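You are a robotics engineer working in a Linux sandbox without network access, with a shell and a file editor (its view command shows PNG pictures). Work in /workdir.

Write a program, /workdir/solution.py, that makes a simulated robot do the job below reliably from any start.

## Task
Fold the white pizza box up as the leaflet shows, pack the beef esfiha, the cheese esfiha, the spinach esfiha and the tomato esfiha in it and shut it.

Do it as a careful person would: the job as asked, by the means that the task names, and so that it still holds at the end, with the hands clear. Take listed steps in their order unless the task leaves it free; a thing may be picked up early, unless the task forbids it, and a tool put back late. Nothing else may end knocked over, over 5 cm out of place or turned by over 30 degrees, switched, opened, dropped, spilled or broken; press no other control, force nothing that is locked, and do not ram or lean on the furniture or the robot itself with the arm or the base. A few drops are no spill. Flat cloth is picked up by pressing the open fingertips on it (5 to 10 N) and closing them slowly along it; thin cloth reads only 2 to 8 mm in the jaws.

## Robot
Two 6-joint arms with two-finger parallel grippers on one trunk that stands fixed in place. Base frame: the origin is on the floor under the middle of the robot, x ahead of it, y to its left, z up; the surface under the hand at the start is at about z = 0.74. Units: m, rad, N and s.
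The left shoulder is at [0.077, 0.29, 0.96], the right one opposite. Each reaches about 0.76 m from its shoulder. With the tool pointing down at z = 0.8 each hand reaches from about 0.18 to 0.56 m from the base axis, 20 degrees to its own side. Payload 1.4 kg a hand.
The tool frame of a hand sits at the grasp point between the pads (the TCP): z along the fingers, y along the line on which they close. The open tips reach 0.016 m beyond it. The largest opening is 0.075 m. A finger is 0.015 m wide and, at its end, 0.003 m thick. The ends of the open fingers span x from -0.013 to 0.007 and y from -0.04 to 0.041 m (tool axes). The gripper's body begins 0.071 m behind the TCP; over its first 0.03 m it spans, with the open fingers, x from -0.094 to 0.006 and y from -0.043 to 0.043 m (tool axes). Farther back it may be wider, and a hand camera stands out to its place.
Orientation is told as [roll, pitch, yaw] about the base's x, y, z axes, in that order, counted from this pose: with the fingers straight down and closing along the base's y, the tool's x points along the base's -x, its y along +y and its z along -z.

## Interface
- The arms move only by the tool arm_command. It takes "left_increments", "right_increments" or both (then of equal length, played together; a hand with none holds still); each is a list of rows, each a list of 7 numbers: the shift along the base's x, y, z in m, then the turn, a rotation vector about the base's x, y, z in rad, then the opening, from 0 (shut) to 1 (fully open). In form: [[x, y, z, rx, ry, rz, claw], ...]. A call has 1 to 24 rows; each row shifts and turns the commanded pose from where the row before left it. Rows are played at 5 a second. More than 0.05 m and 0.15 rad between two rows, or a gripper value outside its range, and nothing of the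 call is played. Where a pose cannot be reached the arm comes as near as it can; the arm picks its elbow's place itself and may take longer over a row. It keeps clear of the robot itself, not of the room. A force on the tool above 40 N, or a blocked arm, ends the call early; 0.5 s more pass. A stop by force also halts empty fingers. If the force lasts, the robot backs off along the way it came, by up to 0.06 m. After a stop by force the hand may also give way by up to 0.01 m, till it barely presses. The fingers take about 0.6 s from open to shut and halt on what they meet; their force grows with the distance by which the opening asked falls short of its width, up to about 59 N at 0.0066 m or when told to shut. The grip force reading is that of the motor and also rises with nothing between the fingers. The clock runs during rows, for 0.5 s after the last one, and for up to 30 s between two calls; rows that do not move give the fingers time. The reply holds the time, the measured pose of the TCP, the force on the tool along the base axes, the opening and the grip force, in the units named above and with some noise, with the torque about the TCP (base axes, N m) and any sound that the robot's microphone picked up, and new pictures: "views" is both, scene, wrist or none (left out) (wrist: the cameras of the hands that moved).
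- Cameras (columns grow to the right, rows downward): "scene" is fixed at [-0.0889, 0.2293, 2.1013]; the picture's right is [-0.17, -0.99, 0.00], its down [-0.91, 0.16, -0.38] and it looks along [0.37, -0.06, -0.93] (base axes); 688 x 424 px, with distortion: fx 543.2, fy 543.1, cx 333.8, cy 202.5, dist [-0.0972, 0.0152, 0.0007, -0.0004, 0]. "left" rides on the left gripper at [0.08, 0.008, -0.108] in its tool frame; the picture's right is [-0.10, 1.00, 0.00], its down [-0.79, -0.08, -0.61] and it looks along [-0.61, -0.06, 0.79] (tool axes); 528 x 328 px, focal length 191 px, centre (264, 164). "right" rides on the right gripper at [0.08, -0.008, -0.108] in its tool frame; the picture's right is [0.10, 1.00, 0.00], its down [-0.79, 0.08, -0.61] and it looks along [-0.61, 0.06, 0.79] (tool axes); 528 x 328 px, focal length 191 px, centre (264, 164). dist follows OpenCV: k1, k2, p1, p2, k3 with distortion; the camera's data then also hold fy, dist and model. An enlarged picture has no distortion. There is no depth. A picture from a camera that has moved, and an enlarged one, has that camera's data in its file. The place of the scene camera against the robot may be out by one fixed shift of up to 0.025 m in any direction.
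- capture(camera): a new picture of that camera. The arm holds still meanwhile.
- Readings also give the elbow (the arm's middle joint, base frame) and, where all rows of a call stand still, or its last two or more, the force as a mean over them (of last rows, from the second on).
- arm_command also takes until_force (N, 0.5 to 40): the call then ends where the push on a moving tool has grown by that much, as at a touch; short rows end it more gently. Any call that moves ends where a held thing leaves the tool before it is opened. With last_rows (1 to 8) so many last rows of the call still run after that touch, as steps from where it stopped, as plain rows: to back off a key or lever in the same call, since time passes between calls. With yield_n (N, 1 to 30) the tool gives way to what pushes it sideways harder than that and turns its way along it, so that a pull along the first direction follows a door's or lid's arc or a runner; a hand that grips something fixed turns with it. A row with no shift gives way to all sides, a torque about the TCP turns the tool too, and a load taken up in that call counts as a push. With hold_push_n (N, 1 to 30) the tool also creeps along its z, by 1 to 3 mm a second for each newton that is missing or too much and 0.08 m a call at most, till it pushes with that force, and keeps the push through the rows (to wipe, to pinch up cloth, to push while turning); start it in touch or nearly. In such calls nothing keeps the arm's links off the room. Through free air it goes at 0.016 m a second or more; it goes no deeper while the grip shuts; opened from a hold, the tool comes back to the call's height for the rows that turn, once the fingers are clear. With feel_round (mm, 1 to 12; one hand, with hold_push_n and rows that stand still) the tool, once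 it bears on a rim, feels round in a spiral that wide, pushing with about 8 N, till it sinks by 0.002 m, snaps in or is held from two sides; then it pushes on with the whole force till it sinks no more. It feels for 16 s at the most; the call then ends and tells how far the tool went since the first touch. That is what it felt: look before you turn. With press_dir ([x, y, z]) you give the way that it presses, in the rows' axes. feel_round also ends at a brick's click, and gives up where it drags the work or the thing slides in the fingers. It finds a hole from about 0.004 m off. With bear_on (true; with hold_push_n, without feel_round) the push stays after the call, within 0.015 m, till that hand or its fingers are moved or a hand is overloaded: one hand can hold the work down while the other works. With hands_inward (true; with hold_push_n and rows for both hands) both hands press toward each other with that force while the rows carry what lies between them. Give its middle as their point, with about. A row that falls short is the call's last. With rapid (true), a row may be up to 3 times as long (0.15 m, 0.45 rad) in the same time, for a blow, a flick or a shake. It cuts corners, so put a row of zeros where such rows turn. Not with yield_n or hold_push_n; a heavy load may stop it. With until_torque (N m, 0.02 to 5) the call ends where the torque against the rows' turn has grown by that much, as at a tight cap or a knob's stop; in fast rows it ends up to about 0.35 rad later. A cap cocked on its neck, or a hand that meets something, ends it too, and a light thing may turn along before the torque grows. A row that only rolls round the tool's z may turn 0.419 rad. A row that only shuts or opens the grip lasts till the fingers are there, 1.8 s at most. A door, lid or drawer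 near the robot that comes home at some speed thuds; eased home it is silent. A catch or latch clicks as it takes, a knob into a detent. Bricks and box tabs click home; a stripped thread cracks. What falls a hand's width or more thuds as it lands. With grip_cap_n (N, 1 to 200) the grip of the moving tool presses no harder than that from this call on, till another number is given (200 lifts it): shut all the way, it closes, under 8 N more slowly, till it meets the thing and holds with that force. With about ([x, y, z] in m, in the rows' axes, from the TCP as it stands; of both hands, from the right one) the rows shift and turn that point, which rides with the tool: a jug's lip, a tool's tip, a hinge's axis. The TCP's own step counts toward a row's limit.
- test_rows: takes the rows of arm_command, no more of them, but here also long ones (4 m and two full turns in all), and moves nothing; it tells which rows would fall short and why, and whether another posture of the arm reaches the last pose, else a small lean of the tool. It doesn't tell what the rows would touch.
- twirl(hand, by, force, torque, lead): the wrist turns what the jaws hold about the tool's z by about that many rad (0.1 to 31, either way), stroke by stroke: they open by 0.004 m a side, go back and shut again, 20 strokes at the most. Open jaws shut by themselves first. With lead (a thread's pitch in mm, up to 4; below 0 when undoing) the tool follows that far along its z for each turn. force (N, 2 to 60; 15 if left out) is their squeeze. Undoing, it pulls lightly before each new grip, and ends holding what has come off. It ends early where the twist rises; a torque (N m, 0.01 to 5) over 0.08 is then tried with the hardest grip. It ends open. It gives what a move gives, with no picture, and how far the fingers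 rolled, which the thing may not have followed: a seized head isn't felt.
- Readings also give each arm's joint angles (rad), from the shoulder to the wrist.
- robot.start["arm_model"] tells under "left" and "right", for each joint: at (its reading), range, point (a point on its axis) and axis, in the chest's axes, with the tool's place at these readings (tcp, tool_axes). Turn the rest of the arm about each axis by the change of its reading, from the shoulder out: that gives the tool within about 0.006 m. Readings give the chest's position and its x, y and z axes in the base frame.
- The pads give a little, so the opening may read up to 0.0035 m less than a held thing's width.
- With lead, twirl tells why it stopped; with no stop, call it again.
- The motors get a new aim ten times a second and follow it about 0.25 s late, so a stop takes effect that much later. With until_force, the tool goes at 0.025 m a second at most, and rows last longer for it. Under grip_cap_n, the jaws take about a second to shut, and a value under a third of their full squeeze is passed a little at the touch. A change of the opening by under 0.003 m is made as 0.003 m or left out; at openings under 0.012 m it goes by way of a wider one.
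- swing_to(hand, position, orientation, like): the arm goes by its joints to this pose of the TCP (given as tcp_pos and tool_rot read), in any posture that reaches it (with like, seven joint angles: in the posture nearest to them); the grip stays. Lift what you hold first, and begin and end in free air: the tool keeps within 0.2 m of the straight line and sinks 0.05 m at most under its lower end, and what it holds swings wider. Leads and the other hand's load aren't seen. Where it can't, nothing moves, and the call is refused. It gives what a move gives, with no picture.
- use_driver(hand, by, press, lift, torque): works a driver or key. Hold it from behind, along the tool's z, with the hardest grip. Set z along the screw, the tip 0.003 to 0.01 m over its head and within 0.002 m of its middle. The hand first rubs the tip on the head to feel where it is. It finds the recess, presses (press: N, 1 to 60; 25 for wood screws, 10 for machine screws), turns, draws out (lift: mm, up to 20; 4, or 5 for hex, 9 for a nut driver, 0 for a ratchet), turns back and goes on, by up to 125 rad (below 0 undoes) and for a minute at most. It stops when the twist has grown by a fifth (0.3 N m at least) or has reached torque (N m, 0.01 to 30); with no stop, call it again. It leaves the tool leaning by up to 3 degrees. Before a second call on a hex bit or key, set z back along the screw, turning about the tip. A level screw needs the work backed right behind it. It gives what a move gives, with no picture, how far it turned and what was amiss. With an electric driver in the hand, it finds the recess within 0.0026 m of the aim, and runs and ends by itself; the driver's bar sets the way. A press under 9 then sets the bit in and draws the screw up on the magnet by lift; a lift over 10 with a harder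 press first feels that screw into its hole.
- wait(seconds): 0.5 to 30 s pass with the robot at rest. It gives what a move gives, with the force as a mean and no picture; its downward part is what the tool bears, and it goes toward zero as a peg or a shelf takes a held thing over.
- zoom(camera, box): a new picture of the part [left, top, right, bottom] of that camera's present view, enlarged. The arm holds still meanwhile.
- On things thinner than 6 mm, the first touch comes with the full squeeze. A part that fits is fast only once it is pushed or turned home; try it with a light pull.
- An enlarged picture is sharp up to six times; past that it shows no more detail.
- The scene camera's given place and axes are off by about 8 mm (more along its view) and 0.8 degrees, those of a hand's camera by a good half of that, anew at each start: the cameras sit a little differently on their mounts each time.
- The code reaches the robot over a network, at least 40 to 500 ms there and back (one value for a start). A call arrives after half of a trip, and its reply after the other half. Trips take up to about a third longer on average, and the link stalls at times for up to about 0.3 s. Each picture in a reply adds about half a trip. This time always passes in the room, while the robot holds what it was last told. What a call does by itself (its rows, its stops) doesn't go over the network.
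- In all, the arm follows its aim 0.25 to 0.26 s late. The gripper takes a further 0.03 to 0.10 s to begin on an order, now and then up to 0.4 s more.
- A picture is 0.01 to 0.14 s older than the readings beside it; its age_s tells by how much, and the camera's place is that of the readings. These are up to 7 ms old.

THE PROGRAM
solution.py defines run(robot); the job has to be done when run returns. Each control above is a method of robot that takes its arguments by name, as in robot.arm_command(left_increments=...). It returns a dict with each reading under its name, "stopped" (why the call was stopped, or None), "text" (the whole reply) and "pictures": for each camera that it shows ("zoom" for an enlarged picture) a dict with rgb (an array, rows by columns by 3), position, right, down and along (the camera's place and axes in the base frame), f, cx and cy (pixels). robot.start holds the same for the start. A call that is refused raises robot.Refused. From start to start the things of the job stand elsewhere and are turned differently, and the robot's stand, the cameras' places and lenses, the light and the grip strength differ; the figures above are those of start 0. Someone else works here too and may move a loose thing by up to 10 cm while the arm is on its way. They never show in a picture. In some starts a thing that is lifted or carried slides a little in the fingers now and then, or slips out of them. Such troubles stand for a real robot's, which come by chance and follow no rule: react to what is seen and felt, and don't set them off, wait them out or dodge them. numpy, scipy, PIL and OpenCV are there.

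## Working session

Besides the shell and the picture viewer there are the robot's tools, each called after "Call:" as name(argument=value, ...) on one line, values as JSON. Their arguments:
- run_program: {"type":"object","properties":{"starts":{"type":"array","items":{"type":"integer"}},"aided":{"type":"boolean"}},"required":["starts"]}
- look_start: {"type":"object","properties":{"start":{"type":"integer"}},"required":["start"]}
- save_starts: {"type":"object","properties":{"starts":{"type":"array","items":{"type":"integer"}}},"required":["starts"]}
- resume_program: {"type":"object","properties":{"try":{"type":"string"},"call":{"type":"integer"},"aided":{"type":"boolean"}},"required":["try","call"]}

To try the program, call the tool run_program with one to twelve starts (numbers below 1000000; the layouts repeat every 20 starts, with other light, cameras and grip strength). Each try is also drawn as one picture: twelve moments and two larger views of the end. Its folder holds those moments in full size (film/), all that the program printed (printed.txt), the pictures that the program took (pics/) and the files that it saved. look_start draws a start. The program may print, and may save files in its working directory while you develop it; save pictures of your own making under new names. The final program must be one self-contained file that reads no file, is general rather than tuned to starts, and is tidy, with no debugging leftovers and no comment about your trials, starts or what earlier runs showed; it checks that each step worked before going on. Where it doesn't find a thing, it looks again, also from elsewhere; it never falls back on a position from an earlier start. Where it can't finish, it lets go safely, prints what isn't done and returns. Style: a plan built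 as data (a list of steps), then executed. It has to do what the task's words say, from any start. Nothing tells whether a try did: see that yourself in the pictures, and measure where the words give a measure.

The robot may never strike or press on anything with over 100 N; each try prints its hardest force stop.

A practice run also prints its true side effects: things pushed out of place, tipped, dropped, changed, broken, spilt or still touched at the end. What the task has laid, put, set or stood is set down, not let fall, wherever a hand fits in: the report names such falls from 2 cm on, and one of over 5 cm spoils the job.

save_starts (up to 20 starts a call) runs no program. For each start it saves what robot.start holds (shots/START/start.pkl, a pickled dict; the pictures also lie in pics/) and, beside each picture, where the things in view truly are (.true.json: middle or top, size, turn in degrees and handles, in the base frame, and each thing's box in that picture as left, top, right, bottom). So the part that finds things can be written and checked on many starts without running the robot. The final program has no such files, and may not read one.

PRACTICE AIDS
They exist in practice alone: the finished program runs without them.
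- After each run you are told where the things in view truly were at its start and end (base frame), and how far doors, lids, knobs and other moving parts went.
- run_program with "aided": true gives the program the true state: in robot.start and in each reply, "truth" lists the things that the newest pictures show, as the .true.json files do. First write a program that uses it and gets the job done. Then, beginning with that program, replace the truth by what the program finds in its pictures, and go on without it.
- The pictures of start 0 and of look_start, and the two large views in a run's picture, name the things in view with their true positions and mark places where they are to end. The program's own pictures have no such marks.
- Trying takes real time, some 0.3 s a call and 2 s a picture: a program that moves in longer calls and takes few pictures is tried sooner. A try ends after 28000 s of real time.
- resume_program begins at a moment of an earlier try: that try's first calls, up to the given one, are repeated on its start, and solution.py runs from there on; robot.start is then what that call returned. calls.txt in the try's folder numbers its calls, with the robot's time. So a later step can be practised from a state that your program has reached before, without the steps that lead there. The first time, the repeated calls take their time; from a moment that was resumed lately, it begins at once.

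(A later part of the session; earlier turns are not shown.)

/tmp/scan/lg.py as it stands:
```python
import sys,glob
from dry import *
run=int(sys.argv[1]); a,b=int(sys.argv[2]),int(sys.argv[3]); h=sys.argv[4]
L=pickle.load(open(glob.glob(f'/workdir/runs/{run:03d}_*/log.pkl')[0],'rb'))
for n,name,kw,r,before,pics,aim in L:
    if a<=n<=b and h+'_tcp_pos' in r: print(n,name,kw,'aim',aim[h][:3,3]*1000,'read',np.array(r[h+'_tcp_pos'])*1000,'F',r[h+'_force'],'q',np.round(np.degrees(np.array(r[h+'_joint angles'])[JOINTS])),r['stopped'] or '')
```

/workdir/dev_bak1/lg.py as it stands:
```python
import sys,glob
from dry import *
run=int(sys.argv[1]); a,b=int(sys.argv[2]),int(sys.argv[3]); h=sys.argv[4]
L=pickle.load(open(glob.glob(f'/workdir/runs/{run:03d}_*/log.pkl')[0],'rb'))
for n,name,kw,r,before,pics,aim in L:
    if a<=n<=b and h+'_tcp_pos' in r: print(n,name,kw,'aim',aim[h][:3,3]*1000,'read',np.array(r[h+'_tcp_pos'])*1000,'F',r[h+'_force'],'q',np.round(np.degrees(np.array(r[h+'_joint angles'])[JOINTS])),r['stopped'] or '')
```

```bash
cd /workdir/dev; cat world.py rig.py space.py
```

```text
from vis import *

HANDS = ('left', 'right')
ARM = {'left': 0, 'right': 30}
SCENE, BOX, FOLD, STATES = 60, 66, 72, 72 + len(FOLDS)
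PLAY = vec(.25, .12, .15, .3, .35, .3) * DEG
APEX = vec(.005, .001, .0155)
PLATFORM = vec(-.3, -.424, .798), vec(.139, .424, .85), .024


class World:
    """A Kalman filter over the arms' errors, the cameras' mounts, the box's pose and its folds."""

    def __init__(self, start):
        self.chain = {h: Chain(start, h) for h in HANDS}
        self.mount = {h: inv(read_pose(start, h)) @ View(start['pictures'][h]).given for h in HANDS}
        self.q = {h: self.chain[h].at.copy() for h in HANDS}
        self.seen_at = dict(self.q)
        self.opening = {h: .075 for h in HANDS}
        self.read = {h: read_pose(start, h) for h in HANDS}
        self.x = np.zeros(STATES)
        arm = np.r_[vec(1.3, 1.5, 1.5, 3, 1.5, 3) * DEG, vec(1, 1, 1, 1, 1, .7) * DEG, vec(0, .08, .15, 1, 2, 0) * DEG, PLAY, [.003] * 3, [.4 * DEG] * 3]
        self.P = np.diag(np.r_[arm, arm, [.015] * 3, [.8 * DEG] * 3, np.zeros(STATES - BOX)] ** 2)
        for h in HANDS:
            self.x[ARM[h] + 12:ARM[h] + 18] = vec(0, .1, .1, .4, -.5, 0) * DEG
            s, along = slice(ARM[h] + 24, ARM[h] + 27), self.mount[h][:3, 2]
            self.P[s, s] += np.outer(along, along) * .006 ** 2
        along = start['pictures']['scene']['along']
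        self.P[SCENE:SCENE + 3, SCENE:SCENE + 3] += np.outer(along, along) * .015 ** 2
        self.base = box_pose(.4, .15, 0)
        self.angles = dict.fromkeys(FOLDS, 0.)

    def note(self, reply):
        for h in HANDS:
            self.q[h] = np.array(reply[h + '_joint angles'])[JOINTS]
            self.opening[h], self.read[h] = reply[h + '_opening'], read_pose(reply, h)

    def _terms(self, h, q):
        """How the joints' true angles depend on the state: offset, slope, sag under gravity, play."""
        ch = self.chain[h]
        F = ch.frames(q)
        P = [apply(f, p) for f, p in zip(F, ch.points)]
        masses = [(1.3, (P[1] + P[2]) / 2), (.9, (P[2] + P[3]) / 2), (.45, (P[3] + P[4]) / 2), (.4, P[5]), (.7, apply(F[5] @ ch.tool, [-.04, 0, -.1]))]
        load = [np.cross(sum(9.81 * m * (c - P[j]) for m, c in masses[max(j - 1, 0):]), F[j][..., :3, :3] @ ch.axes[j])[..., 2] for j in range(6)]
        return np.stack([np.ones_like(q), q - vec(.5, .7, 1.3, .9, 1.57, 0), np.stack(load, -1), np.ones_like(q)], -2)

    def joint_error(self, h, q):
        return (self._terms(h, q) * self.x[ARM[h]:ARM[h] + 24].reshape(4, 6)).sum(-2)

    def true_of(self, h, T, q):
        """Where the tool truly is when it reads T at the joint angles q."""
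        ch = self.chain[h]
        return ch.forward(q + self.joint_error(h, q)) @ inv(ch.forward(q)) @ T

    def tool(self, h):
        return self.true_of(h, self.read[h], self.q[h])

    def command_for(self, h, true):
        """The joint readings at which the joints truly stand at these angles."""
        return true - self.joint_error(h, true - self.joint_error(h, true))

    def camera_mount(self, h):
        return nudged(self.mount[h], self.x[ARM[h] + 24:ARM[h] + 30])

    def view(self, camera, pic):
        """A view, placed as well as is known, and the Jacobian of its pose."""
        v, A = View(pic), np.zeros((6, STATES))
        if camera == 'scene':
            v.T = nudged(v.given, self.x[SCENE:BOX])
            A[:, SCENE:BOX] = np.eye(6)
        else:
            q, i = self.q[camera], ARM[camera]
            keep = np.exp(-np.abs(q - self.seen_at[camera]) / .6 - .05)
            self.seen_at[camera] = q
            s = slice(i + 18, i + 24)
            self.x[s] *= keep
            self.P[s] *= keep[:, None]
            self.P[:, s] *= keep
            self.P[s, s] += np.diag(PLAY ** 2 * (1 - keep ** 2))
            tool = self.true_of(camera, v.given @ inv(self.mount[camera]), q)
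            v.T = tool @ self.camera_mount(camera)
            J = self.chain[camera].jacobian(q + self.joint_error(camera, q), v.T[:3, 3])
            A[:, i:i + 24] = np.tile(J, 4) * self._terms(camera, q).ravel()
            A[:, i + 24:i + 30] = np.kron(np.eye(2), tool[:3, :3])
        v.A, v.camera, v.prior = A, camera, v.T
        self._hide_arms(v)
        return v

    def _hide_arms(self, v):
        mask = np.zeros(v.hidden.shape, 'u1')
        for h in HANDS:
            tool, ch = self.tool(h), self.chain[h]
            parts = [apply(tool, s) for s in hand_shapes(self.opening[h])]
            if h == v.camera:
                parts = parts[:-2]
            else:
                P = [apply(f, p) for f, p in zip(ch.frames(self.q[h] + self.joint_error(h, self.q[h])), ch.points)]
                ball = grid(*[(-.036, .036)] * 3)
                parts += [np.r_[a + ball, b + ball] for a, b in zip(P, P[1:] + [apply(tool, [-.045, 0, -.15])])]
            for part in parts + [grid((.1, .165), (y, y + .09), (.775, .875)) for y in np.arange(-.45, .44, .09) if h == v.camera]:
                px, depth = v.project(part)
                if (depth > .02).sum() > 2:
                    hull = cv2.convexHull(np.int32(np.clip(px[depth > .02], -5000, 5000)))
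                    cv2.fillConvexPoly(mask, hull, 1)
                    cv2.polylines(mask, [hull], True, 1, int(np.clip(.007 * v.f / depth.max(), 3, 40)))
        v.hidden = mask > 0

    def doubt(self, shift=0., turn=0., **folds):
        """Allows for the box having moved (m, degrees); folds: name=(angle, spread), in degrees."""
        self.P[[BOX, BOX + 1, BOX + 5], [BOX, BOX + 1, BOX + 5]] += vec(shift, shift, turn * DEG) ** 2
        for name, (angle, spread) in folds.items():
            i = FOLD + FOLDS.index(name)
            self.angles[name], self.P[i], self.P[:, i] = self.angles[name] if angle is None else angle, 0, 0
            self.P[i, i] = (spread * DEG) ** 2

    def fit(self, views, tries=0, base=None, angles=None):
        w, U = np.linalg.eigh(self.P)
        L = U * np.sqrt(np.maximum(w, 0))
        A = np.vstack([v.A for v in views] + [np.eye(STATES)[BOX:]])
        noise = np.eye(len(A), 6 * len(views)) * np.tile([.0003] * 3 + [.08 * DEG] * 3, len(views))
        fit = Fit(views, self.base if base is None else base, angles or self.angles, np.hstack([A @ L, noise]))
        fit.gain = L @ fit.basis[:, :STATES].T
        return fit.search(tries) if tries else fit.refine()

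    def accept(self, fit):
        fit.set(fit.z)
        self.x[:BOX] += (fit.gain @ fit.z)[:BOX]
        self.P = self.P - fit.gain @ (np.eye(len(fit.z)) - fit.cov) @ fit.gain.T
        self.base, self.angles = fit.base, fit.angles

    def correct(self, d, H, K):
        self.x[:BOX] += d[:BOX]
        self.base, self.P = nudged(self.base, d[BOX:]), self.P - K @ H @ self.P

    def touched(self, h, point, too_high, spread):
        """Learns from a point of a hand, in the base frame, that was believed higher than it is."""
        q, H = self.q[h], np.zeros((1, STATES))
        H[0, ARM[h]:ARM[h] + 24] = np.tile(self.chain[h].jacobian(q + self.joint_error(h, q), point)[2], 4) * self._terms(h, q).ravel()
        K = self.P @ H.T / (H @ self.P @ H.T + spread ** 2)
        self.correct(-K[:, 0] * too_high, H, K)

    def see_tips(self, h, pic):
        """Places the hand's camera against the open fingertips, seen before a bright ground."""
        v = View(pic, self.camera_mount(h))
        tips = (APEX + [0, self.opening[h] / 2, 0]) * vec((1, -1, 1), (1, 1, 1))
        seen = []
        for px in v.project(tips)[0]:
            x0, y0 = np.maximum(np.int32(px - 50), 0)
            patch = v.gray[y0:y0 + 100, x0:x0 + 100]
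            dark, light = np.percentile(patch, [2, 70])
            _, label = cv2.connectedComponents(np.uint8(patch < dark + .3 * (light - dark)))
            finger = label == label[-1, patch[-1].argmin()]
            top = np.flatnonzero(finger.any(1))[0]
            if top < 2 or light < 1.4 * dark:
                return
            seen += [x0 + np.nonzero(finger[top:top + 4])[1].mean(), y0 + top - .8]

        def shown(d):
            v.T = nudged(self.camera_mount(h), d)
            return v.project(tips)[0].ravel()
        s, d, H = slice(ARM[h] + 24, ARM[h] + 30), np.zeros(STATES), np.zeros((4, STATES))
        for _ in range(3):
            H[:, s] = np.array([(shown(d[s] + e) - shown(d[s])) / 1e-4 for e in np.eye(6) * 1e-4]).T
            K = self.P @ H.T @ np.linalg.inv(H @ self.P @ H.T + np.eye(4) * .7 ** 2)
            d = K @ (seen - shown(d[s]) + H @ d)
        if np.abs(seen - shown(d[s])).max() < 3:
            self.correct(d, H, K)
from find import *

FLEX = vec(.06, .06, .06, .5, .5, .5) * DEG
PARK = {'left': pose(down(20), [.27, .45, .98]), 'right': pose(down(-20), [.27, -.42, .96])}


class Trouble(Exception):
    pass


class Rig:
    """Moves the hands to true poses and keeps the world model up to date."""

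    def __init__(self, robot):
        self.robot, self.last = robot, robot.start
        self.world = World(robot.start)
        self.aim = {h: read_pose(robot.start, h) for h in HANDS}
        self.goal = {h: self.aim[h].copy() for h in HANDS}
        self.grip = dict.fromkeys(HANDS, WIDE)
        self.push = dict.fromkeys(HANDS, vec(0, 0, 0))
        self.near, self.far, self.tray, self.food = 0, 1, None, {}
        self.holding, self.carrying, self.clicks = {}, (), 0

    def call(self, name, **kw):
        try:
            reply = getattr(self.robot, name)(**kw)
        except self.robot.Refused as refusal:
            raise Trouble(str(refusal)) from refusal
        if 'left_tcp_pos' in reply:
            self.last = reply
            self.world.note(reply)
        self.clicks += str(reply.get('heard')).count('click')
        return reply

    def command(self, h, T, force):
        ch = self.world.chain[h]
        return ch.forward(np.clip(pressing(self.world, h, ch.solve(T)[0], force), *(ch.range + (.015, -.015)).T))

    def play(self, paths, step=.03, turn=.12, carrying=False, **kw):
        """paths: hand -> list of (true pose, opening or None, force), played together."""
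        rows, leg_of, start = {h: [] for h in paths}, [], dict(self.aim)
        for k, points in enumerate(zip(*paths.values())):
            legs = {}
            for h, (T, grip, force) in zip(paths, points):
                aim, grip = self.command(h, T, vec(*force)), self.grip[h] if grip is None else grip
                legs[h] = aim[:3, 3] - self.aim[h][:3, 3], rotvec(aim[:3, :3] @ self.aim[h][:3, :3].T), self.grip[h], grip
                self.aim[h], self.goal[h], self.grip[h], self.push[h] = aim, T, grip, vec(*force)
            n = int(max(max(np.linalg.norm(s) / step, np.linalg.norm(r) / turn) for s, r, _, _ in legs.values())) + 1
            leg_of += [k] * n
            for h, (s, r, g0, g1) in legs.items():
                rows[h] += [[*(s / n).tolist(), *(r / n).tolist(), float(np.clip((g0 + (g1 - g0) * (i + 1) / n) / WIDE, 0, 1))] for i in range(n)]
        for i in range(0, len(leg_of), 24):
            reply = self.call('arm_command', **{h + '_increments': r[i:i + 24] for h, r in rows.items()}, **kw)
            short = {h: (i + int(k), float(m)) for h, k, m in re.findall(r'(left|right) hand out of reach.*?row (\d+).*?short by ([\d.]+) m', reply['text'])}
            if why := reply['stopped']:
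                at = re.search(r'row (\d+)', why)
                at = min(i + (int(at[1]) - 1 if at else 23), len(leg_of) - 1)
                for h in rows:
                    self.aim[h], self.goal[h], self.push[h], self.grip[h] = self.world.read[h], self.world.tool(h), NONE, rows[h][at][6] * WIDE
                if carrying or 'left the tool' not in why:
                    raise Trouble(why)
                return self.play({h: path[leg_of[at]:] for h, path in paths.items()}, step, turn, **kw)
            if any(m + np.linalg.norm(np.sum(rows[h][k:i + 24] + [[0] * 7], 0)[:3]) > .009 for h, (k, m) in short.items()):
                for h in rows:
                    played = np.array(rows[h][:min(short.values())[0]])
                    played[-1, :6] *= max(1 - short.get(h, (0, 0))[1] / (np.linalg.norm(played[-1, :3]) + 1e-6), 0)
                    self.aim[h], self.goal[h], self.grip[h] = reduce(nudged, played, start[h]), self.world.tool(h), played[-1, 6] * WIDE
                raise Trouble('a pose is out of reach')

    def go(self, h, T, grip=None, force=NONE, **kw):
        self.play({h: [(T, grip, force)]}, **kw)

    def tool(self, h):
        """The true pose of a tool, with the bending of the links under its load."""
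        ch, T = self.world.chain[h], self.world.tool(h)
        J = ch.jacobian(ch.solve(T)[0], apply(T, TIP))
        bend = -J @ (FLEX * (self.push[h] @ J[:3]))
        return placed(rot(bend[3:]) @ T[:3, :3], TIP, apply(T, TIP) + bend[:3])

    def heading(self, h, at):
        to = at - self.world.chain[h].points[0]
        return np.degrees(np.arctan2(to[1], to[0]))

    def stance(self, h, T=None, grip=None, force=NONE):
        return Stance(self.world, h, self.goal[h] if T is None else T, self.grip[h] if grip is None else grip, force=force)

    def others(self, leave=()):
        """Points on the leaflets' stands, the tray's rim and the esfihas."""
        pts = [grid([self.far + .02], np.arange(-.3, .7, .012), np.arange(TABLE + .008, 1.02, .012))]
        pts += [apply(self.tray, TRAY_RIM)] if self.tray is not None else []
        return np.vstack(pts + [at + FOOD_POINTS for name, at in self.food.items() if name not in leave])

    def cloud(self, *states, leave=()):
        """What stands up from the table: the card as it is and in these other states, and the other things."""
        W = self.world
        pts = np.vstack([card_cloud(W.base, {**W.angles, **state}, leave) for state in ({},) + states] + [self.others(leave)])
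        return cKDTree(pts[pts[:, 2] > TABLE + 2 * CARD])

    def route(self, h, start, T, grip, arm):
        """Poses that lead from start to T (up, over by the joints, down) past the other arm, or None."""
        ch, cloud = self.world.chain[h], self.cloud()
        ends = []
        for end in (start, T):
            home = unit((ch.points[0] - end[:3, 3]) * (1, 1, 0))
            steps = [(0, 0)] + [(up, back) for up in (.03, .065, .11, .17, .25) for back in (0, .3, .7)]
            shifts = np.array([up * (UP + back * home) for up, back in steps])
            S = Stance(self.world, h, moved(end, shifts), grip)
            room = np.minimum(S.own, S.gap_to_arm(arm))
            if end is T and room[0] < -.006:
                return None
            free = room > min(room[0], .003) - .003
            free[0] = S.gap_to_things(cloud, tips=-1)[0] > .02
            ends.append([(S.T[i], S.q[i], np.linalg.norm(shifts[i]) + steps[i][1] * .1, room[i]) for i in np.flatnonzero(free)])
        park = ch.solve(PARK[h])[0]
        ways = [(ca + cb + .3 * len(via), [qa] + via + [qb], min(ra, rb)) for _, qa, ca, ra in ends[0] for _, qb, cb, rb in ends[1] for via in ([], [park])]
        best = np.inf, None
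        for cost, stops, room in sorted(ways, key=lambda way: way[0])[:120]:
            if cost > best[0]:
                break
            q = np.vstack([np.linspace(p, r, int((np.abs(r - p) / (.07, .07, .1, .13, .13, .14)).max()) + 2)[1:] for p, r in zip(stops, stops[1:])])
            S = Stance(self.world, h, None, grip, np.r_[stops[:1], q])
            gap = min(S.body.min(), S.gap_to_arm(arm).min())
            if gap > min(room, .005) - .003:
                things = S.gap_to_things(cloud, tips=-1).min()
                cost += squeeze(max(gap, 0), .02) * .2 + squeeze(things, .02)
                if things > .003 and cost < best[0]:
                    best = cost, list(S.T) + [T]
        return best[1]

    def travel(self, **targets):
        """Takes hands to (pose, opening), one after the other, parking one or both in between where they would meet."""
        parks = [[]] + [[(h, (PARK[h], None)) for h in hands] for hands in (HANDS[:1], HANDS[1:], HANDS, HANDS[::-1])]
        for moves in [park + list(targets.items())[::order] for park in parks for order in (1, -1)[:len(targets)]]:
            at, grips, paths = dict(self.goal), dict(self.grip), []
            for h, (T, grip) in moves:
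                grip = grips[h] if grip is None else grip
                path = self.route(h, at[h], T, max(grips[h], grip), self.stance(other(h), at[other(h)], grips[other(h)]))
                if path is None or self.push[h].any():
                    break
                paths.append({h: [(p, grip if i else None, NONE) for i, p in enumerate(path)]})
                at[h], grips[h] = T, grip
            else:
                for path in paths:
                    self.play(path, step=.049, turn=.149)
                return
        raise Trouble('no clear way for the hands')

    def back_off(self):
        """Sets down what is carried, lets go, and draws the hands back."""
        for h in sorted(HANDS, key=lambda h: h in self.holding):
            self.holding.pop(h, None)
            if self.carrying and .04 < self.last[h + '_opening'] < .062:
                place = min(self.carrying, key=lambda T: np.linalg.norm((T - self.goal[h])[:2, 3]))
                with suppress(Trouble):
                    self.play({h: [(moved(place, UP * z), None, NONE) for z in (max((self.goal[h] - place)[2, 3], 0), .004, 0)]})
            T, grip = self.tool(h), min(max(self.grip[h], self.last[h + '_opening'] + .012, .025), WIDE)
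            ways = moved(T, vec(UP * .015 - T[:3, 2] * .035, UP * .04, (.02, 0, .035)))
            with suppress(Trouble):
                self.play({h: [(T, None, NONE)] * 2 + [(T, grip, NONE)] * 4})
            with suppress(Trouble):
                self.go(h, ways[np.minimum(self.stance(h, ways).own, .01).argmax()], grip_cap_n=200)
        self.carrying = ()

    def picture(self, h):
        """A view from a hand at rest. An idle hand's aim is drawn toward its reading, so that the two don't drift apart."""
        self.call('wait', seconds=.5)
        for hand in HANDS:
            read, aim = self.world.read[hand], self.aim[hand]
            off = np.r_[(read - aim)[:3, 3], rotvec(read[:3, :3] @ aim[:3, :3].T)]
            if not self.push[hand].any():
                self.aim[hand] = nudged(aim, off * np.clip(np.linalg.norm(off * (1, 1, 1, .2, .2, .2)) / .008, .2, 1))
        return self.world.view(h, self.call('capture', camera=h)['pictures'][h])

    def in_world(self, T):
        """Poses given in the box's axes (z from the table) as poses in the base frame."""
        return moved(self.world.base, -UP * CARD / 2) @ T
from world import *

TIP = vec(0, 0, .016)
WIDE = .075
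NONE = vec(0, 0, 0)
STIFFNESS = vec(165, 305, 280, 15.5, 14, 10)
# Balls (link, x, y, z, radius in mm) that stand for an upright arm and its hand; those off the middle plane come in pairs.
BALLS = [(1, 0, 0, 0, 56), (1, 0, 0, 90, 42), (1, 0, 0, 180, 42), (2, -1, 0, 270, 71), (2, -51, 0, 351, 42), (2, -55, 0, 448, 35),
         (2, -59, 0, 509, 50), (3, -122, 0, 558, 34), (3, -125, 0, 592, 33), (3, -139, 15, 579, 19), (4, -64, 0, 573, 32), (4, -63, 0, 595, 33),
         (5, -42, 0, -95, 26), (5, -45, 32, -70, 20), (5, -90, 57, -59, 6), (5, 0, 57, -61, 8), (5, -95, 12, -82, 6), (5, 86, 0, -120, 24),
         (5, 41, 0, -114, 12), (6, -53, 23, -51, 7), (6, -20, 6, -30, 12), (6, -1, 3, 0, 10)]
BALLS = np.array([(j, x, s * y, z, r) for j, x, y, z, r in BALLS for s in ((1, -1) if y else (1,))]) / (1, 1000, 1000, 1000, 1000)
LINK, RADIUS = BALLS[:, 0].astype(int), BALLS[:, 4]


def other(h):
    return HANDS[h == 'left']


def hand_points(opening, step=.011):
    """Points on the skin of a hand, in tool coordinates."""
    pts = []
    for part in hand_shapes(opening):
        for a, b, c in part[ConvexHull(part).simplices]:
            n = int(max(np.linalg.norm(e) for e in (a - b, b - c, c - a)) / step) + 1
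            pts += [a + (b - a) * i / n + (c - a) * j / n for i in range(n + 1) for j in range(n + 1 - i)]
    pts = np.array(pts)
    return pts[np.unique(np.round(pts / step), axis=0, return_index=True)[1]]


def _card_points(step=.005):
    pts = {}
    for name, (_, _, _, outline) in PANELS.items():
        lo, hi = outline.min(0) + 1e-4, outline.max(0) - 1e-4
        flat = grid(*[np.linspace(a, b, int((b - a) / step) + 2) for a, b in zip(lo, hi)], [0])
        pts[name] = flat[inside(outline, flat)]
    return pts


CARD_POINTS = _card_points()


def card_cloud(base, angles, leave=()):
    poses = panel_poses(base, angles)
    return np.vstack([apply(poses[k], pts) for k, pts in CARD_POINTS.items() if k not in leave])


def pressing(world, h, q, force):
    """The joint angles to ask for so that the soft arm truly stands at q and there presses with its fingertips."""
    ch, told = world.chain[h], world.command_for(h, q)
    if force.any():
        told += (ch.jacobian(q, apply(ch.forward(q), TIP))[..., :3, :] * force[..., None]).sum(-2) / STIFFNESS
    return told


class Stance:
    """An arm at some true tool poses (or true joint angles): how much room it has there, in m."""

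    def __init__(self, world, h, T=None, opening=0., q=None, force=NONE):
        ch = world.chain[h]
        q, spare = ch.solve(T) if q is None else (q, np.inf)
        told = pressing(world, h, q, force)
        self.q, self.T, self.opening = q, ch.forward(q), opening
        limits = .1 * np.minimum(told - ch.range[:, 0], ch.range[:, 1] - told).min(-1)
        self.reach = np.minimum(np.minimum(spare, ch.solve(ch.forward(told))[1]), limits)
        F = ch.frames(np.stack([q, told]))
        links = [f @ inv(upright) @ pose(p=ch.stack[1]) for f, upright in zip(F, ch.upright[:5])] + [F[5] @ ch.tool] * 2
        balls = BALLS[:, 1:4] + np.outer((LINK == 6) * np.sign(BALLS[:, 2]), (0, opening / 2, 0))
        self.balls = np.concatenate([apply(link, balls[LINK == j]) for j, link in enumerate(links)], -2)
        wrist, r = self.balls[..., LINK > 2, :], RADIUS[LINK > 2]
        platform = np.linalg.norm(wrist - np.clip(wrist, *PLATFORM[:2]), axis=-1) - PLATFORM[2]
        shoulder = np.linalg.norm(wrist[..., None, :] - self.balls[..., None, :2, :], axis=-1) - RADIUS[:2]
        pedestal = np.linalg.norm(wrist - np.clip(wrist, ch.points[0] * (1, 1, 0) + UP * .87, ch.points[0] * (1, 1, 0) + UP), axis=-1) - .048
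        self.body = (np.minimum(np.minimum(platform, pedestal), shoulder.min(-1)) - r).min((0, -1)) - .004
        self.own = np.minimum(self.reach, self.body)

    def part(self, which):
        some = copy(self)
        some.T, some.balls = self.T[which], self.balls[:, which]
        return some

    def gap_to_arm(self, arm):
        """The least gap to the other arm, over all of that arm's poses."""
        gaps = []
        for mine, theirs in zip(self.balls, arm.balls):
            b = theirs.reshape(-1, 3)
            d = np.sqrt(np.maximum(dot(mine, mine)[..., None] + dot(b, b) - 2 * mine @ b.T, 0))
            gaps.append(((d - np.resize(RADIUS, len(b))).min(-1) - RADIUS).min(-1))
        return np.minimum(*gaps) - .005

    def gap_to_things(self, cloud, tips=.025, most=.03):
        """The least gap to a cloud of points and, but for the fingertips, to the table."""
        skin = hand_skin(round(self.opening, 3))
        pts = apply(self.T, skin)
        gap = (pts[..., skin[:, 2] < TIP[2] - tips, 2] - TABLE - CARD).min(-1, initial=most)
        arm, r = self.balls[0][..., (LINK > 1) & (LINK < 5), :], RADIUS[(LINK > 1) & (LINK < 5)]
        gap = np.minimum(gap, (arm[..., 2] - r - TABLE).min(-1))
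        if cloud.n:
            gap = np.minimum(gap, cloud.query(pts, distance_upper_bound=most)[0].min(-1) - .003)
            gap = np.minimum(gap, (cloud.query(arm, distance_upper_bound=.1)[0] - r).min(-1))
        return np.minimum(gap, most)


hand_skin = lru_cache(None)(hand_points)


def squeeze(gap, wanted):
    """A cost that rises as a gap falls under what is wanted, steeply once it is gone."""
    return np.maximum(1 - gap / wanted, 0) ** 2 + np.maximum(-gap, 0) * 1000
```

```bash
cd /workdir/dev; cat find.py devrig.py devlib.py e22.py e21.py; cat replay.py t55.py t54.py | head -120
```

```text
from space import *

FOOD_RADIUS, FOOD_HEIGHT, FOOD_FLOOR = .027, .017, TABLE + .004
# Each filling's red less green and green less blue, as shares of the crust's red less blue. Glare leaves these as they are.
FILLINGS = {'beef': (.4, .1), 'cheese': (.3, 1), 'spinach': (-.4, .45), 'tomato': (1.15, .1)}
FOOD_POINTS = np.vstack([spin(UP, np.arange(0, 360, 15)) @ vec(r, 0, FOOD_HEIGHT) for r in (.009, .018, FOOD_RADIUS)])
TRAY = vec(.15, .0775)
TRAY_CORNERS = vec((1, 1, 1), (-1, 1, 1), (-1, -1, 1), (1, -1, 1)) * (*TRAY, .006)
TRAY_SIDES = np.roll(TRAY_CORNERS, -1, 0) - TRAY_CORNERS
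TRAY_RIM = (TRAY_CORNERS[:, None] + TRAY_SIDES[:, None] * np.linspace(.01, .99, 30)[:, None]).reshape(-1, 3)


def brightening(views, xs, things):
    """How much brighter the bare table gets at each x, for each y in each view; nan where it is not seen."""
    ys, steps = np.arange(-.35, .62, .005), []
    bare = cKDTree(things[:, :2]).query(grid(xs, ys), distance_upper_bound=.012)[0].reshape(len(xs), -1) > 1
    for v in views:
        (before, seen), (behind, seen_too) = (v.from_above(xs + d, ys, TABLE) for d in (-.005, .005))
        steps.append(np.where(seen & seen_too & bare, np.clip(np.log((behind.mean(2) + 10) / (before.mean(2) + 10)), -.7, .7), np.nan))
    return np.hstack(steps)


def foot_of_stands(views, card):
    """Where the bright leaflets rise from the table behind the card, or None."""
    xs = np.arange(card[:, 0].max() - .01, .95, .002)
    steps = brightening(views, xs, card)
    step = np.nansum(steps, 1) / (np.isfinite(steps).sum(1) + 25)
    return xs[step.argmax()] if step.max() > .15 else None


def table_edge(views, things, far):
    """Where the table's top follows on its dark front; the robot's own front if no edge is to be seen."""
    xs = np.arange(.17, far - .3, .002)
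    steps = brightening(views, xs, things)
    nearly = maximum_filter1d(np.nan_to_num(steps), 5, axis=0)
    step = vec(*(np.percentile(row[seen], 35) if seen.sum() > 30 else 0 for row, seen in zip(nearly, np.isfinite(steps))))
    return xs[step > .9 * step.max()].mean() if step.max() > .33 else PLATFORM[1][0]


def find_food(view, far):
    """The esfihas that a view shows whole and not too aslant: filling -> place. They are the round blots of colour of their size."""
    step = .0015
    xs, ys = np.arange(.1, far + .04, step), np.arange(-.55, .45, step)
    rgb, seen = view.from_above(xs, ys, FOOD_FLOOR + FOOD_HEIGHT * .55)
    light = rgb.sum(2)
    rgb = (rgb + 4) / np.median(rgb[seen & (light >= np.percentile(light[seen], 80))] + 4, axis=0)
    blots = binary_fill_holes(cv2.morphologyEx(np.uint8((rgb.min(2) < .7 * rgb.max(2)) & seen), cv2.MORPH_CLOSE, np.ones((5, 5))))
    offsets = grid(*[np.arange(-25, 26)] * 2).reshape(51, 51, 2) * step
    r = np.linalg.norm(offsets, axis=2) / FOOD_RADIUS
    disc, round_it = r < .95, (r > 1.15) & (r < 1.35)
    match = cv2.filter2D(np.float32(blots), -1, np.float32(disc / disc.sum() - round_it / round_it.sum()))[25:-25, 25:-25]
    found = {}
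    while match.max() > .6:
        i, j = np.unravel_index(match.argmax(), match.shape)
        match[max(i - 25, 0):i + 26, max(j - 25, 0):j + 26] = 0
        patch = np.s_[i:i + 51, j:j + 51]
        off = offsets[blots[patch] & (r < 1.3)].mean(0)
        at = np.r_[off + (xs[i + 25], ys[j + 25]), FOOD_FLOOR]
        ray = unit(at - view.T[:3, 3])
        on_top = np.linalg.norm(offsets - off + ray[:2] / ray[2] * FOOD_HEIGHT * .4, axis=2) / FOOD_RADIUS
        filling, crust = (np.median(rgb[patch][part], axis=0) for part in (on_top < .55, (on_top > .8) & (on_top < .97)))
        if seen[patch][r < 1].mean() > .93 and ray[2] < -.6 and .65 < crust[1] / crust[0] < 1 and crust[2] < .9 * crust[1]:
            hue = -np.diff(filling) / (crust[0] - crust[2])
            found.setdefault(min(FILLINGS, key=lambda k: np.linalg.norm(hue - FILLINGS[k])), at)
    return found


def find_tray(view, food):
    """The tray's pose: where its outline lies best on the view's edges, under the esfihas."""
    g = grid(*[np.arange(-.09, .091, .006)] * 2, np.radians(np.arange(-90, 90, 3)))
    places = box_pose(*(g + np.r_[food.mean(0)[:2], 0]).T)
    places = places[(np.abs(apply(inv(places), food)[..., :2]) < TRAY - .02).all((1, 2))]
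    return best_places(view, places, TRAY_RIM, np.repeat(TRAY_SIDES, 30, 0), np.zeros(120, bool), .008, 1)[0] if len(places) else None
from devlib import *
from steps import *
import pickle, os, time
np.set_printoptions(linewidth=200, suppress=True, precision=1, legacy='1.25')
class DevRig(Worker):
    mute=('prise','felt','in','rise','roll','down','carry','tuck','home','twisted','over','see','locate','tips','place')
    cheat=loud=False
    def __init__(self, robot, resume=None):
        self.log=[]; self.spent={}; self.n=0; self.known={}; self.out=open('trace.txt','w'); self.brief=open('brief.txt','w')
        if resume:
            d=pickle.load(open(resume,'rb'))
            class Fake: start=d['start']
            Job.__init__(self,Fake); self.robot=robot; self.start=d['start']
            for k,v in d['world'].items(): setattr(self.world,k,v)
            for k,v in d['rig'].items():
                if k not in('mute','things','carrying','loud'): setattr(self,k,v)
            if 'left_tcp_pos' in robot.start: self.last=robot.start; self.world.note(robot.start)
        else:
            Job.__init__(self,robot); self.start=robot.start
        self.reply=robot.start; self.t0=time.time()
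    def p(self,*a,quiet=False):
        print(*a,file=self.out,flush=True)
        if not quiet: print(*a,file=self.brief,flush=True)
        if str(a[0]).startswith(('GAVE','TIME')) or self.loud and not quiet: print(*a)
    def mark(self,name):
        w={k:v for k,v in vars(self.world).items() if k not in('chain',)}
        r={k:v for k,v in vars(self).items() if k not in('brief','spent','robot','world','log','start','out','reply','last','t0')}
        pickle.dump(dict(start=self.start,world=w,rig=r),open(f'state_{self.n}.pkl','wb')); self.p(f'== {name} @{self.n} {time.time()-self.t0:.0f}s')
    def call(self,name,**kw):
        W=self.world
        before=dict(x=W.x.copy(),P=W.P.astype('f4'),base=W.base.copy(),angles=dict(W.angles),seen_at=dict(W.seen_at)) if name in('capture','zoom') else None
        t=time.time(); r=Job.call(self,name,**kw); self.n+=1; self.spent[name]=self.spent.get(name,0)+time.time()-t
        self.log.append((self.n,name,{k:v for k,v in kw.items() if 'incr' not in k},{k:v for k,v in r.items() if k!='pictures'},before,r.get('pictures'),{h:a.copy() for h,a in self.aim.items()}))
        self.reply=r
        if r.get('stopped'): self.p('STOP',self.n,r['stopped'][:90])
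        for line in r['text'].split('\n'):
            if any(w in line.lower() for w in('sound','click','thud','heard','out of reach')): self.p('HEARD',self.n,line.replace('hand out of reach, approached as far as the arm can','')[:100],quiet='reach' in line)
        for k,x in things(r).items():
            if 'esfiha' in k or k=='white pizza box':
                c=vec(*x['centre']); d=c-self.known.get(k,c); self.known[k]=c
                if np.linalg.norm(d)>.012: self.p('MOVED',self.n,k[:11],np.round(d*1000),quiet=bool(self.carrying))
        return r
    def tip(self,h,point=TIP):
        return apply(inv(self.world.base)@self.tool(h),point)*1000+[0,0,1.5]
    def angs(self):
        old=getattr(self,'_angs',{}); new=true_angles(self.reply); ch={k:a for k,a in new.items() if abs(a-old.get(k,0))>1}
        self._angs={**old,**ch}; return ' '.join('%s=%d'%(k,round(a)) for k,a in ch.items())
    def off(self):
        B=true_box(self.reply); W=self.world
        return '' if B is None else np.r_[(W.base-B)[:2,3]*1000,np.degrees(rotvec(W.base[:3,:3]@B[:3,:3].T)[2])]
    def trace(self,tag,h,point,extra):
        q=tag in self.mute
        if tag=='food': extra=' '.join('%s%s'%(k[0],np.round((p-self.known.get(k+' esfiha',p))[:2]*1000)) for k,p in self.food.items())
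        if tag=='table': extra='%.3f %.3f'%extra
        if h is None: self.p(self.n,tag,extra,self.off() if tag in('see','locate') else '',quiet=q); return
        self.p(self.n,tag,h[0],self.tip(h,point),'F',np.round(self.world.base[:3,:3].T@self.last[h+'_force']),extra,self.angs(),self.off(),quiet=q)
    def survey(self,*a):
        r=Worker.survey(self,*a); W=self.world
        old=getattr(self,'_told',{}); T=true_angles(self.reply) or W.angles
        self.p(self.n,'box',np.round(np.r_[W.base[:2,3]*1000,np.degrees(rotvec(W.base[:3,:3])[2])]),self.off(),' '.join('%s=%d(%+d)'%(k,round(a),round(W.angles[k]-a)) for k,a in T.items() if abs(a-old.get(k,0))>2 or abs(W.angles[k]-a)>6)); self._told={**old,**T}
        if self.cheat: sync(self)
        return r
    def attempt(self,step,cost):
        self.mark(f'{step.words} {cost:.1f}'); Worker.attempt(self,step,cost)
    def go_on(self,first=None,last=99):
        try:
            if first is None: self.prepare()
            for stage in PLAN[first or 0:last]: self.take(stage)
            self.mark('end')
        except Trouble as e: self.p('GAVE UP',e)
        finally: self.save()
    def back_off(self):
        import sys; self.p(self.n,'BACK OFF',str(sys.exc_info()[1])[:80]); Worker.back_off(self)
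    def save(self):
        self.p('TIME %.0f cpu %.0f sim %.0f'%(time.time()-self.t0,time.process_time(),self.last['time_s']),{k:round(v) for k,v in self.spent.items()})
        pickle.dump(self.log,open('log.pkl','wb'))
def sync(A):
    B=true_box(A.reply)
    if B is not None: A.world.base=B
    A.world.angles.update(true_angles(A.reply))
def resumed(robot,run,n=None):
    import glob
    files=glob.glob(f'/workdir/runs/{run:03d}_*/state_{n if n else "*"}.pkl'); q=np.r_[robot.start['left_joint angles'],robot.start['right_joint angles']]
    def far(f):
        w=pickle.load(open(f,'rb'))['world']['q']; return np.abs(np.r_[w['left'],w['right']]-q[JOINTS+[7+j for j in JOINTS]]).max()
    f=min(files,key=far); A=DevRig(robot,resume=f); A.p('from',f,round(far(f),3)); A.angs(); return A
from world import *
TN={'left side':'sideN','right side':'sideF','left front ear':'fearN','right front ear':'fearF','left back ear':'bearN','right back ear':'bearF','front wall':'front','wall top':'top','inner wall':'inner','back wall':'back','lid':'lid','left lid wing':'wingN','right lid wing':'wingF','lid flap':'flap'}
def things(r):
    t=r.get('truth') or []
    return {x['name']:x for x in (t['things'] if isinstance(t,dict) else t)}
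def true_angles(r):
    return {TN.get(k[16:],k[16:]):x['now'] for k,x in things(r).items() if 'now' in x}
def true_box(r):
    T=things(r)
    if 'white pizza box' not in T: return None
    b=T['white pizza box']; src=[[0,0]]; dst=[b['centre'][:2]]
    for k,p in (('left side',(-.0915,0)),('right side',(.0915,0)),('front wall',(0,-.0966)),('back wall',(0,.0966))):
        if 'white pizza box '+k in T: src.append(p); dst.append(T['white pizza box '+k]['pivot'][:2])
    src=np.array(src,float); dst=np.array(dst); yaw=np.radians(b['yaw'])
    if len(src)>2:
        a=src-src.mean(0); c=dst-dst.mean(0)
        yaw=np.arctan2((a[:,0]*c[:,1]-a[:,1]*c[:,0]).sum(),(a*c).sum())
    t=dst.mean(0)-rot([0,0,yaw])[:2,:2]@src.mean(0)
    return box_pose(t[0],t[1],yaw)
def draw(fit_or_view, base=None, angles=None, found=None):
    v=fit_or_view; im=v.rgb.copy()
    im[v.hidden]=im[v.hidden]//2+np.uint8([0,0,60])
    rim=rim_in_view(v,base,angles)
    if len(rim['px']):
        off,clear=edge_offsets(v,rim,2)
        for p,o,c in zip(rim['px'],off,clear):
            cv2.circle(im,tuple(np.int32(np.round(p))),1,(0,220,0) if c>.3 and abs(o)<1.2 else (255,0,0),-1)
    return im
def sheet(ims,cols,path='/tmp/a.png',w=None):
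    h,w0=ims[0].shape[:2]; w=w or w0; h=h*w//w0
    ims=[cv2.resize(i,(w,h),interpolation=cv2.INTER_AREA) for i in ims]
    while len(ims)%cols: ims.append(0*ims[0])
    cv2.imwrite(path,np.vstack([np.hstack(ims[i:i+cols]) for i in range(0,len(ims),cols)])[...,::-1])
def run(robot):
    A=resumed(robot,69); A.loud=True; A.mute=tuple(m for m in A.mute if m not in('roll','down'))
    A.attempt(PLAN[2][0],0); A.save()
def run(robot):
    DevRig(robot).go_on()
from devrig import *
import glob, copy
def looks(runs):
    for r in runs:
        for d in sorted(glob.glob(f'/workdir/runs/{r:03d}_*')):
            yield from looks_in(d,r)
def looks_in(d,r=0):
    if not os.path.exists(d+'/log.pkl'): return
    S=sorted(glob.glob(d+'/state_*.pkl'))
    s=int(d.split('start')[1]); start=pickle.load(open(S[0],'rb'))['start'] if S else pickle.load(open(f'/workdir/shots/{s}/start.pkl','rb'))
    last=None
    for e in pickle.load(open(d+'/log.pkl','rb')):
        n,name,kw,rep,before,pics=e[:6]
        if 'left_tcp_pos' in rep: last=rep
        if name=='capture' and before is not None and last is not None:
            W=World(start); W.note(last)
            for k,v in before.items(): setattr(W,k,copy.deepcopy(v))
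            W.P=W.P.astype(float)
            yield r,n,W,kw['camera'],pics[kw['camera']],rep
from t49 import *
import sys
# usage: dir:call ...
for k,a in enumerate(sys.argv[1:]):
  d,N=a.split(':')
  for r,n,W,cam,pic,rep in looks_in(f'/workdir/runs/{d}'):
    if n!=int(N): continue
    v=W.view(cam,pic); T=true_angles(rep)
    best=W.fit([v],2); print(a,cam,'best',round(best.score),round(best.share,2),{k:(round(t),round(best.angles[k])) for k,t in T.items() if abs(t-best.angles[k])>3}); draw(v,best,f'/tmp/f{k}.png')
from t49 import *
ims=[]
for s,N in ((2,637),(9,603),(4,669),(1,586)):
  for r,n,W,cam,pic,rep in looks_in(f'/workdir/runs/073_start{s}'):
    if n!=N: continue
    v=W.view(cam,pic); T=true_angles(rep); K=('back','lid','flap'); print(s,n,[round(T.get(k,-99)) for k in K],[round(W.angles[k]) for k in K])
    best=W.fit([v],2); print(' best',round(best.score),round(best.share,2),[round(best.angles[k]) for k in K]); draw(v,best,f'/tmp/f{s}.png')
    if s!=1:
      for g in ((86,78,68),(86,78,-7),(88,93,86)):
        f=W.fit([v],0,best.base,{**best.angles,**dict(zip(K,g))}); print('  ',g,round(f.score),round(f.share,2),[round(f.angles[k]) for k in K])
```

```bash
cd /workdir/dev; cat kin.py; cat lg.py; ls /workdir/runs | tail -15; df -h /workdir | tail -1; nproc
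```

```text
import re
from collections import namedtuple
from contextlib import suppress
from copy import copy
from functools import lru_cache, reduce

import cv2
import numpy as np
from scipy.ndimage import binary_fill_holes, maximum_filter1d
from scipy.spatial import ConvexHull, cKDTree
from scipy.spatial.transform import Rotation

DEG = np.pi / 180
UP = np.array([0., 0., 1.])
DOWN = np.diag([-1., 1., -1.])
JOINTS = [0, 1, 3, 4, 5, 6]


def vec(*a):
    return np.array(a, float)


def unit(v):
    return np.asarray(v, float) / np.linalg.norm(v)


def dot(a, b):
    return (a * b).sum(-1)


def grid(*axes):
    """All combinations of the values, one a row."""
    return np.stack(np.meshgrid(*axes, indexing='ij'), -1).reshape(-1, len(axes)).astype(float)


def rot(turn):
    turn = np.array(turn, float)
    return Rotation.from_rotvec(turn.reshape(-1, 3)).as_matrix().reshape(turn.shape[:-1] + (3, 3))


def spin(axis, degrees):
    return rot(np.multiply.outer(np.radians(degrees), axis))


def rotvec(R):
    return Rotation.from_matrix(R).as_rotvec()


def pose(R=np.eye(3), p=(0, 0, 0)):
    T = np.zeros(np.broadcast_shapes(R.shape[:-2], np.shape(p)[:-1]) + (4, 4))
    T[..., :3, :3], T[..., :3, 3], T[..., 3, 3] = R, p, 1
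    return T


def inv(T):
    return np.linalg.inv(T)


def apply(T, pts):
    pts = np.asarray(pts, float)
    return pts @ np.swapaxes(T[..., :3, :3], -1, -2) + (T[..., :3, 3] if pts.ndim == 1 else T[..., None, :3, 3])


def turn_about(point, axis, angle):
    R = rot(np.multiply.outer(angle, axis))
    return pose(R, point - R @ point)


def moved(T, by):
    return pose(T[..., :3, :3], T[..., :3, 3] + by)


def placed(R, point, at):
    """The tool pose that puts a point of the hand at a place."""
    return pose(R, at - (R @ np.asarray(point)[..., None])[..., 0])


def down(yaw=0., tilt=0., toward=0.):
    """Fingers down, turned by yaw, then leant so that they point toward a compass direction (degrees)."""
    return spin(UP, toward) @ spin((0, -1, 0), tilt) @ spin(UP, np.subtract(yaw, toward)) @ DOWN


def read_pose(reply, hand):
    return pose(Rotation.from_euler('xyz', reply[hand + '_tool_rot']).as_matrix() @ DOWN, reply[hand + '_tcp_pos'])


class Chain:
    """Kinematics of one arm, from the robot's own model: a turret, three parallel joints, a side joint and a roll."""

    def __init__(self, start, hand):
        model = start['arm_model'][hand]
        self.at, self.range = np.array(model['at'])[JOINTS], np.array(model['range'])[JOINTS]
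        self.range[2, 0] = .3
        self.points = np.array(model['point'])[JOINTS] + start['chest position']
        self.axes = np.array([unit(model['axis'][j]) for j in JOINTS])
        u, _, vt = np.linalg.svd(np.array(model['tool_axes']).T)
        self.tool = pose(u @ vt, np.array(model['tcp']) + start['chest position'])
        self.upright = self.frames(vec(0, 0, 0, 0, np.pi / 2, 0))
        self.stack = np.array([apply(f, p) for f, p in zip(self.upright, self.points)])
        self.stack[4, 0], self.stack[5] = self.stack[5, 0], (self.upright[5] @ self.tool)[:3, 3]

    def frames(self, q):
        T, out = np.eye(4), []
        for j in range(6):
            T = T @ turn_about(self.points[j], self.axes[j], q[..., j] - self.at[j])
            out.append(T)
        return out

    def forward(self, q):
        return self.frames(q)[5] @ self.tool

    def jacobian(self, q, point):
        """How a point that rides on the hand shifts, and how the hand turns, with each joint."""
        F = self.frames(q)
        axes = np.stack([f[..., :3, :3] @ a for f, a in zip(F, self.axes)], -1)
        points = np.stack([apply(f, p) for f, p in zip(F, self.points)], -1)
        return np.concatenate([np.cross(axes, point[..., None] - points, axis=-2), axes], -2)

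    def solve(self, T):
        """The joint angles for tool poses, and the reach that is to spare."""
        out, upper, fore, wrist, hand = np.diff(self.stack, axis=0)
        x, y, z, p = np.moveaxis(T[..., :3, :], -1, 0)
        to = p - hand[2] * z - hand[0] * x - self.stack[0]
        heading = np.arctan2(to[..., 1], to[..., 0])
        ahead = np.stack([np.cos(heading), np.sin(heading), 0 * heading], -1)
        side, pitch = np.cross(UP, ahead), np.arctan2(dot(z, ahead), z[..., 2])
        a, b = dot(to, ahead) - out[0] - wrist[2] * np.sin(pitch), to[..., 2] - out[2] - wrist[2] * np.cos(pitch)
        l1, l2 = upper[2], np.linalg.norm(fore)
        bend = np.arccos(np.clip((a * a + b * b - l1 * l1 - l2 * l2) / (2 * l1 * l2), -1, 1))
        lean = np.arctan2(a, b) - np.arctan2(l2 * np.sin(bend), l1 + l2 * np.cos(bend))
        elbow = bend + np.arctan2(-fore[0], fore[2])
        pin = ahead * np.cos(pitch)[..., None] - UP * np.sin(pitch)[..., None]
        sense = np.sign(self.axes[0][2])
        q = [sense * heading, lean, elbow, (pitch - lean - elbow + np.pi) % (2 * np.pi) - np.pi,
             np.arccos(np.clip(sense * dot(z, side), -1, 1)), sense * np.arctan2(-dot(pin, y), dot(pin, x))]
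        return np.stack(q, -1), l1 + l2 - np.hypot(a, b)
import sys
from devrig import *
d,a,b=sys.argv[1],int(sys.argv[2]),int(sys.argv[3])
for n,name,kw,r,before,pics,aim in pickle.load(open(f'/workdir/runs/{d}/log.pkl','rb')):
    if a<=n<=b and 'left_tcp_pos' in r:
        B=true_box(r); T=true_angles(r)
        print(n,name[:4],*[f"{h[0]} {np.round(vec(*r[h+'_tcp_pos'])*1000)} aim{np.round((aim[h][:3,3]-r[h+'_tcp_pos'])*1000)} F{np.round(r[h+'_force'])}" for h in (sys.argv[4:] or HANDS)],{k:round(T[k]) for k in('back','lid') if k in T},(r['stopped'] or '')[:20])
069_start8
071_start17
072_start8
073_start0
073_start1
073_start10
073_start11
073_start12
073_start13
073_start2
073_start4
073_start5
073_start6
073_start7
073_start9
/dev/vda        252G  4.5G   77G   6% /
2
```

```bash
cd /workdir/runs; grep -n -i -E "wing" -A8 073_start6/brief.txt | cut -c1-220 | head -70
```

```text
55:== fold in the far wing 0.7 @401 1110s
56-401 plan ('left', [0.66], array([ 25.,   1.,  10., -15.]), array([ -9.4, 208.6])) 
57-439 box [370. 123.  -1.] [ 8.5 -2.  -1.4] 
58:== fold in the near wing 5.1 @439 1185s
59-439 plan (0.0, 'left', 'sideN', array([1., 0., 0.])) 
60-445 pinched l [-91.3  -0.1  23.9] F [ 0.  0. -0.] 2.4  [ 8.6 -2.6 -0.9]
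61-MOVED 446 white pizza [ 20. -27.   0.]
62-451 box [390.  96. -14.] [ 9.  -1.3 -1. ] 
63-451 plan ('left', [1.36], array([10.,  0.,  5., 15.]), array([  9.9, 201.5])) 
64-STOP 457 stopped in row 3 (right hand): the force on the tool passed its limit at 40 N (the reading
65-457 BACK OFF stopped in row 3 (right hand): the force on the tool passed its limit at 40 N (t
66-MOVED 461 white pizza [-24. -28.   0.]
67:465 box [362.  74. -13.] [ 5.3  1.6 -1.3] wingF=94(-1)
68:== fold in the near wing 4.5 @465 1245s
69-465 plan (0.04, 'left', 'front', array([1., 0., 0.])) 
70-471 pinched l [  0.6 -93.7  23.3] F [ 1. -2.  1.] 8.7  [ 6.4 -0.4 -0.4]
71-MOVED 472 white pizza [26. 23.  1.]
72-477 box [391.  94. -14.] [ 8.5 -1.9 -1. ] 
73-477 plan ('left', [1.53], array([10.,  0.,  5., 15.]), array([  9.9, 201.5])) 
74-STOP 483 stopped in row 3 (right hand): the force on the tool passed its limit at 40 N (the reading
75-483 BACK OFF stopped in row 3 (right hand): the force on the tool passed its limit at 40 N (t
76-MOVED 487 white pizza [-26. -29.   0.]
--
78:== fold in the near wing 4.7 @491 1294s
79-491 plan (0.14, 'left', 'sideN', array([  1.,   0., -20.])) 
80-497 pinched l [-91.7   0.9  25.1] F [ 1.  0. -1.] 2.4  [ 7.9  0.6 -0.7]
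81-MOVED 498 white pizza [28. 22. -1.]
82-503 box [390.  91. -14.] [ 8.6 -1.1 -1.2] 
83-503 plan ('left', [1.71], array([30.,  0.,  5., 15.]), array([ -5.1, 216.5])) 
84-503 BACK OFF no clear way for the hands
85-511 box [390.  90. -14.] [ 8.3 -2.2 -1.3] 
86:== fold in the near wing 3.4 @511 1340s
87-511 plan (0.01, 'left', 'sideF', array([1., 0., 0.])) 
88-517 pinched l [92.1 -0.9 24.6] F [-1.  0. -1.] 2.4  [ 8.9 -1.4 -1. ]
89-523 box [389.  96. -14.] [ 9.3 -0.8 -1.1] 
90-523 plan ('left', [1.86], array([30.,  0.,  5., 15.]), array([ -5.1, 216.5])) 
91-523 BACK OFF no clear way for the hands
92-531 box [390.  96. -14.] [ 9.6 -0.7 -1.1] top=80(-6)
93:== fold in the near wing 1.3 @531 1382s
94-531 plan ('left', [2.02], array([10.,  0.,  5., 15.]), array([  9.9, 201.5])) 
95-STOP 537 stopped in row 3 (right hand): the force on the tool passed its limit at 40 N (the reading
96-537 BACK OFF stopped in row 3 (right hand): the force on the tool passed its limit at 40 N (t
97-MOVED 541 white pizza [-23. -28.   0.]
98-545 box [360.  72. -14.] [ 4.7  2.3 -1.3] top=80(-6)
99:== fold in the near wing 4.7 @545 1406s
100-545 plan (0.16, 'left', 'sideN', array([ 1.,  0., 20.])) 
101-551 pinched l [-92.   -1.5  24.8] F [ 1. -0.  1.] 2.4  [ 8.   1.7 -0.5]
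102-MOVED 552 white pizza [30. 26.  1.]
103-557 box [391.  95. -14.] [ 8.9 -0.2 -0.9] top=80(-6)
104-557 plan ('left', [1.49], array([10.,  0.,  5., 15.]), array([  9.9, 201.5])) 
105-STOP 563 stopped in row 3 (right hand): the force on the tool passed its limit at 40 N (the reading
106-563 BACK OFF stopped in row 3 (right hand): the force on the tool passed its limit at 40 N (t
107-MOVED 567 white pizza [-25. -29.   2.]
--
109:GAVE UP 6 tries to fold in the near wing have failed
110-TIME 1470 cpu 187 sim 1169 {'arm_command': 978, 'wait': 151, 'capture': 52, 'zoom': 2}
```

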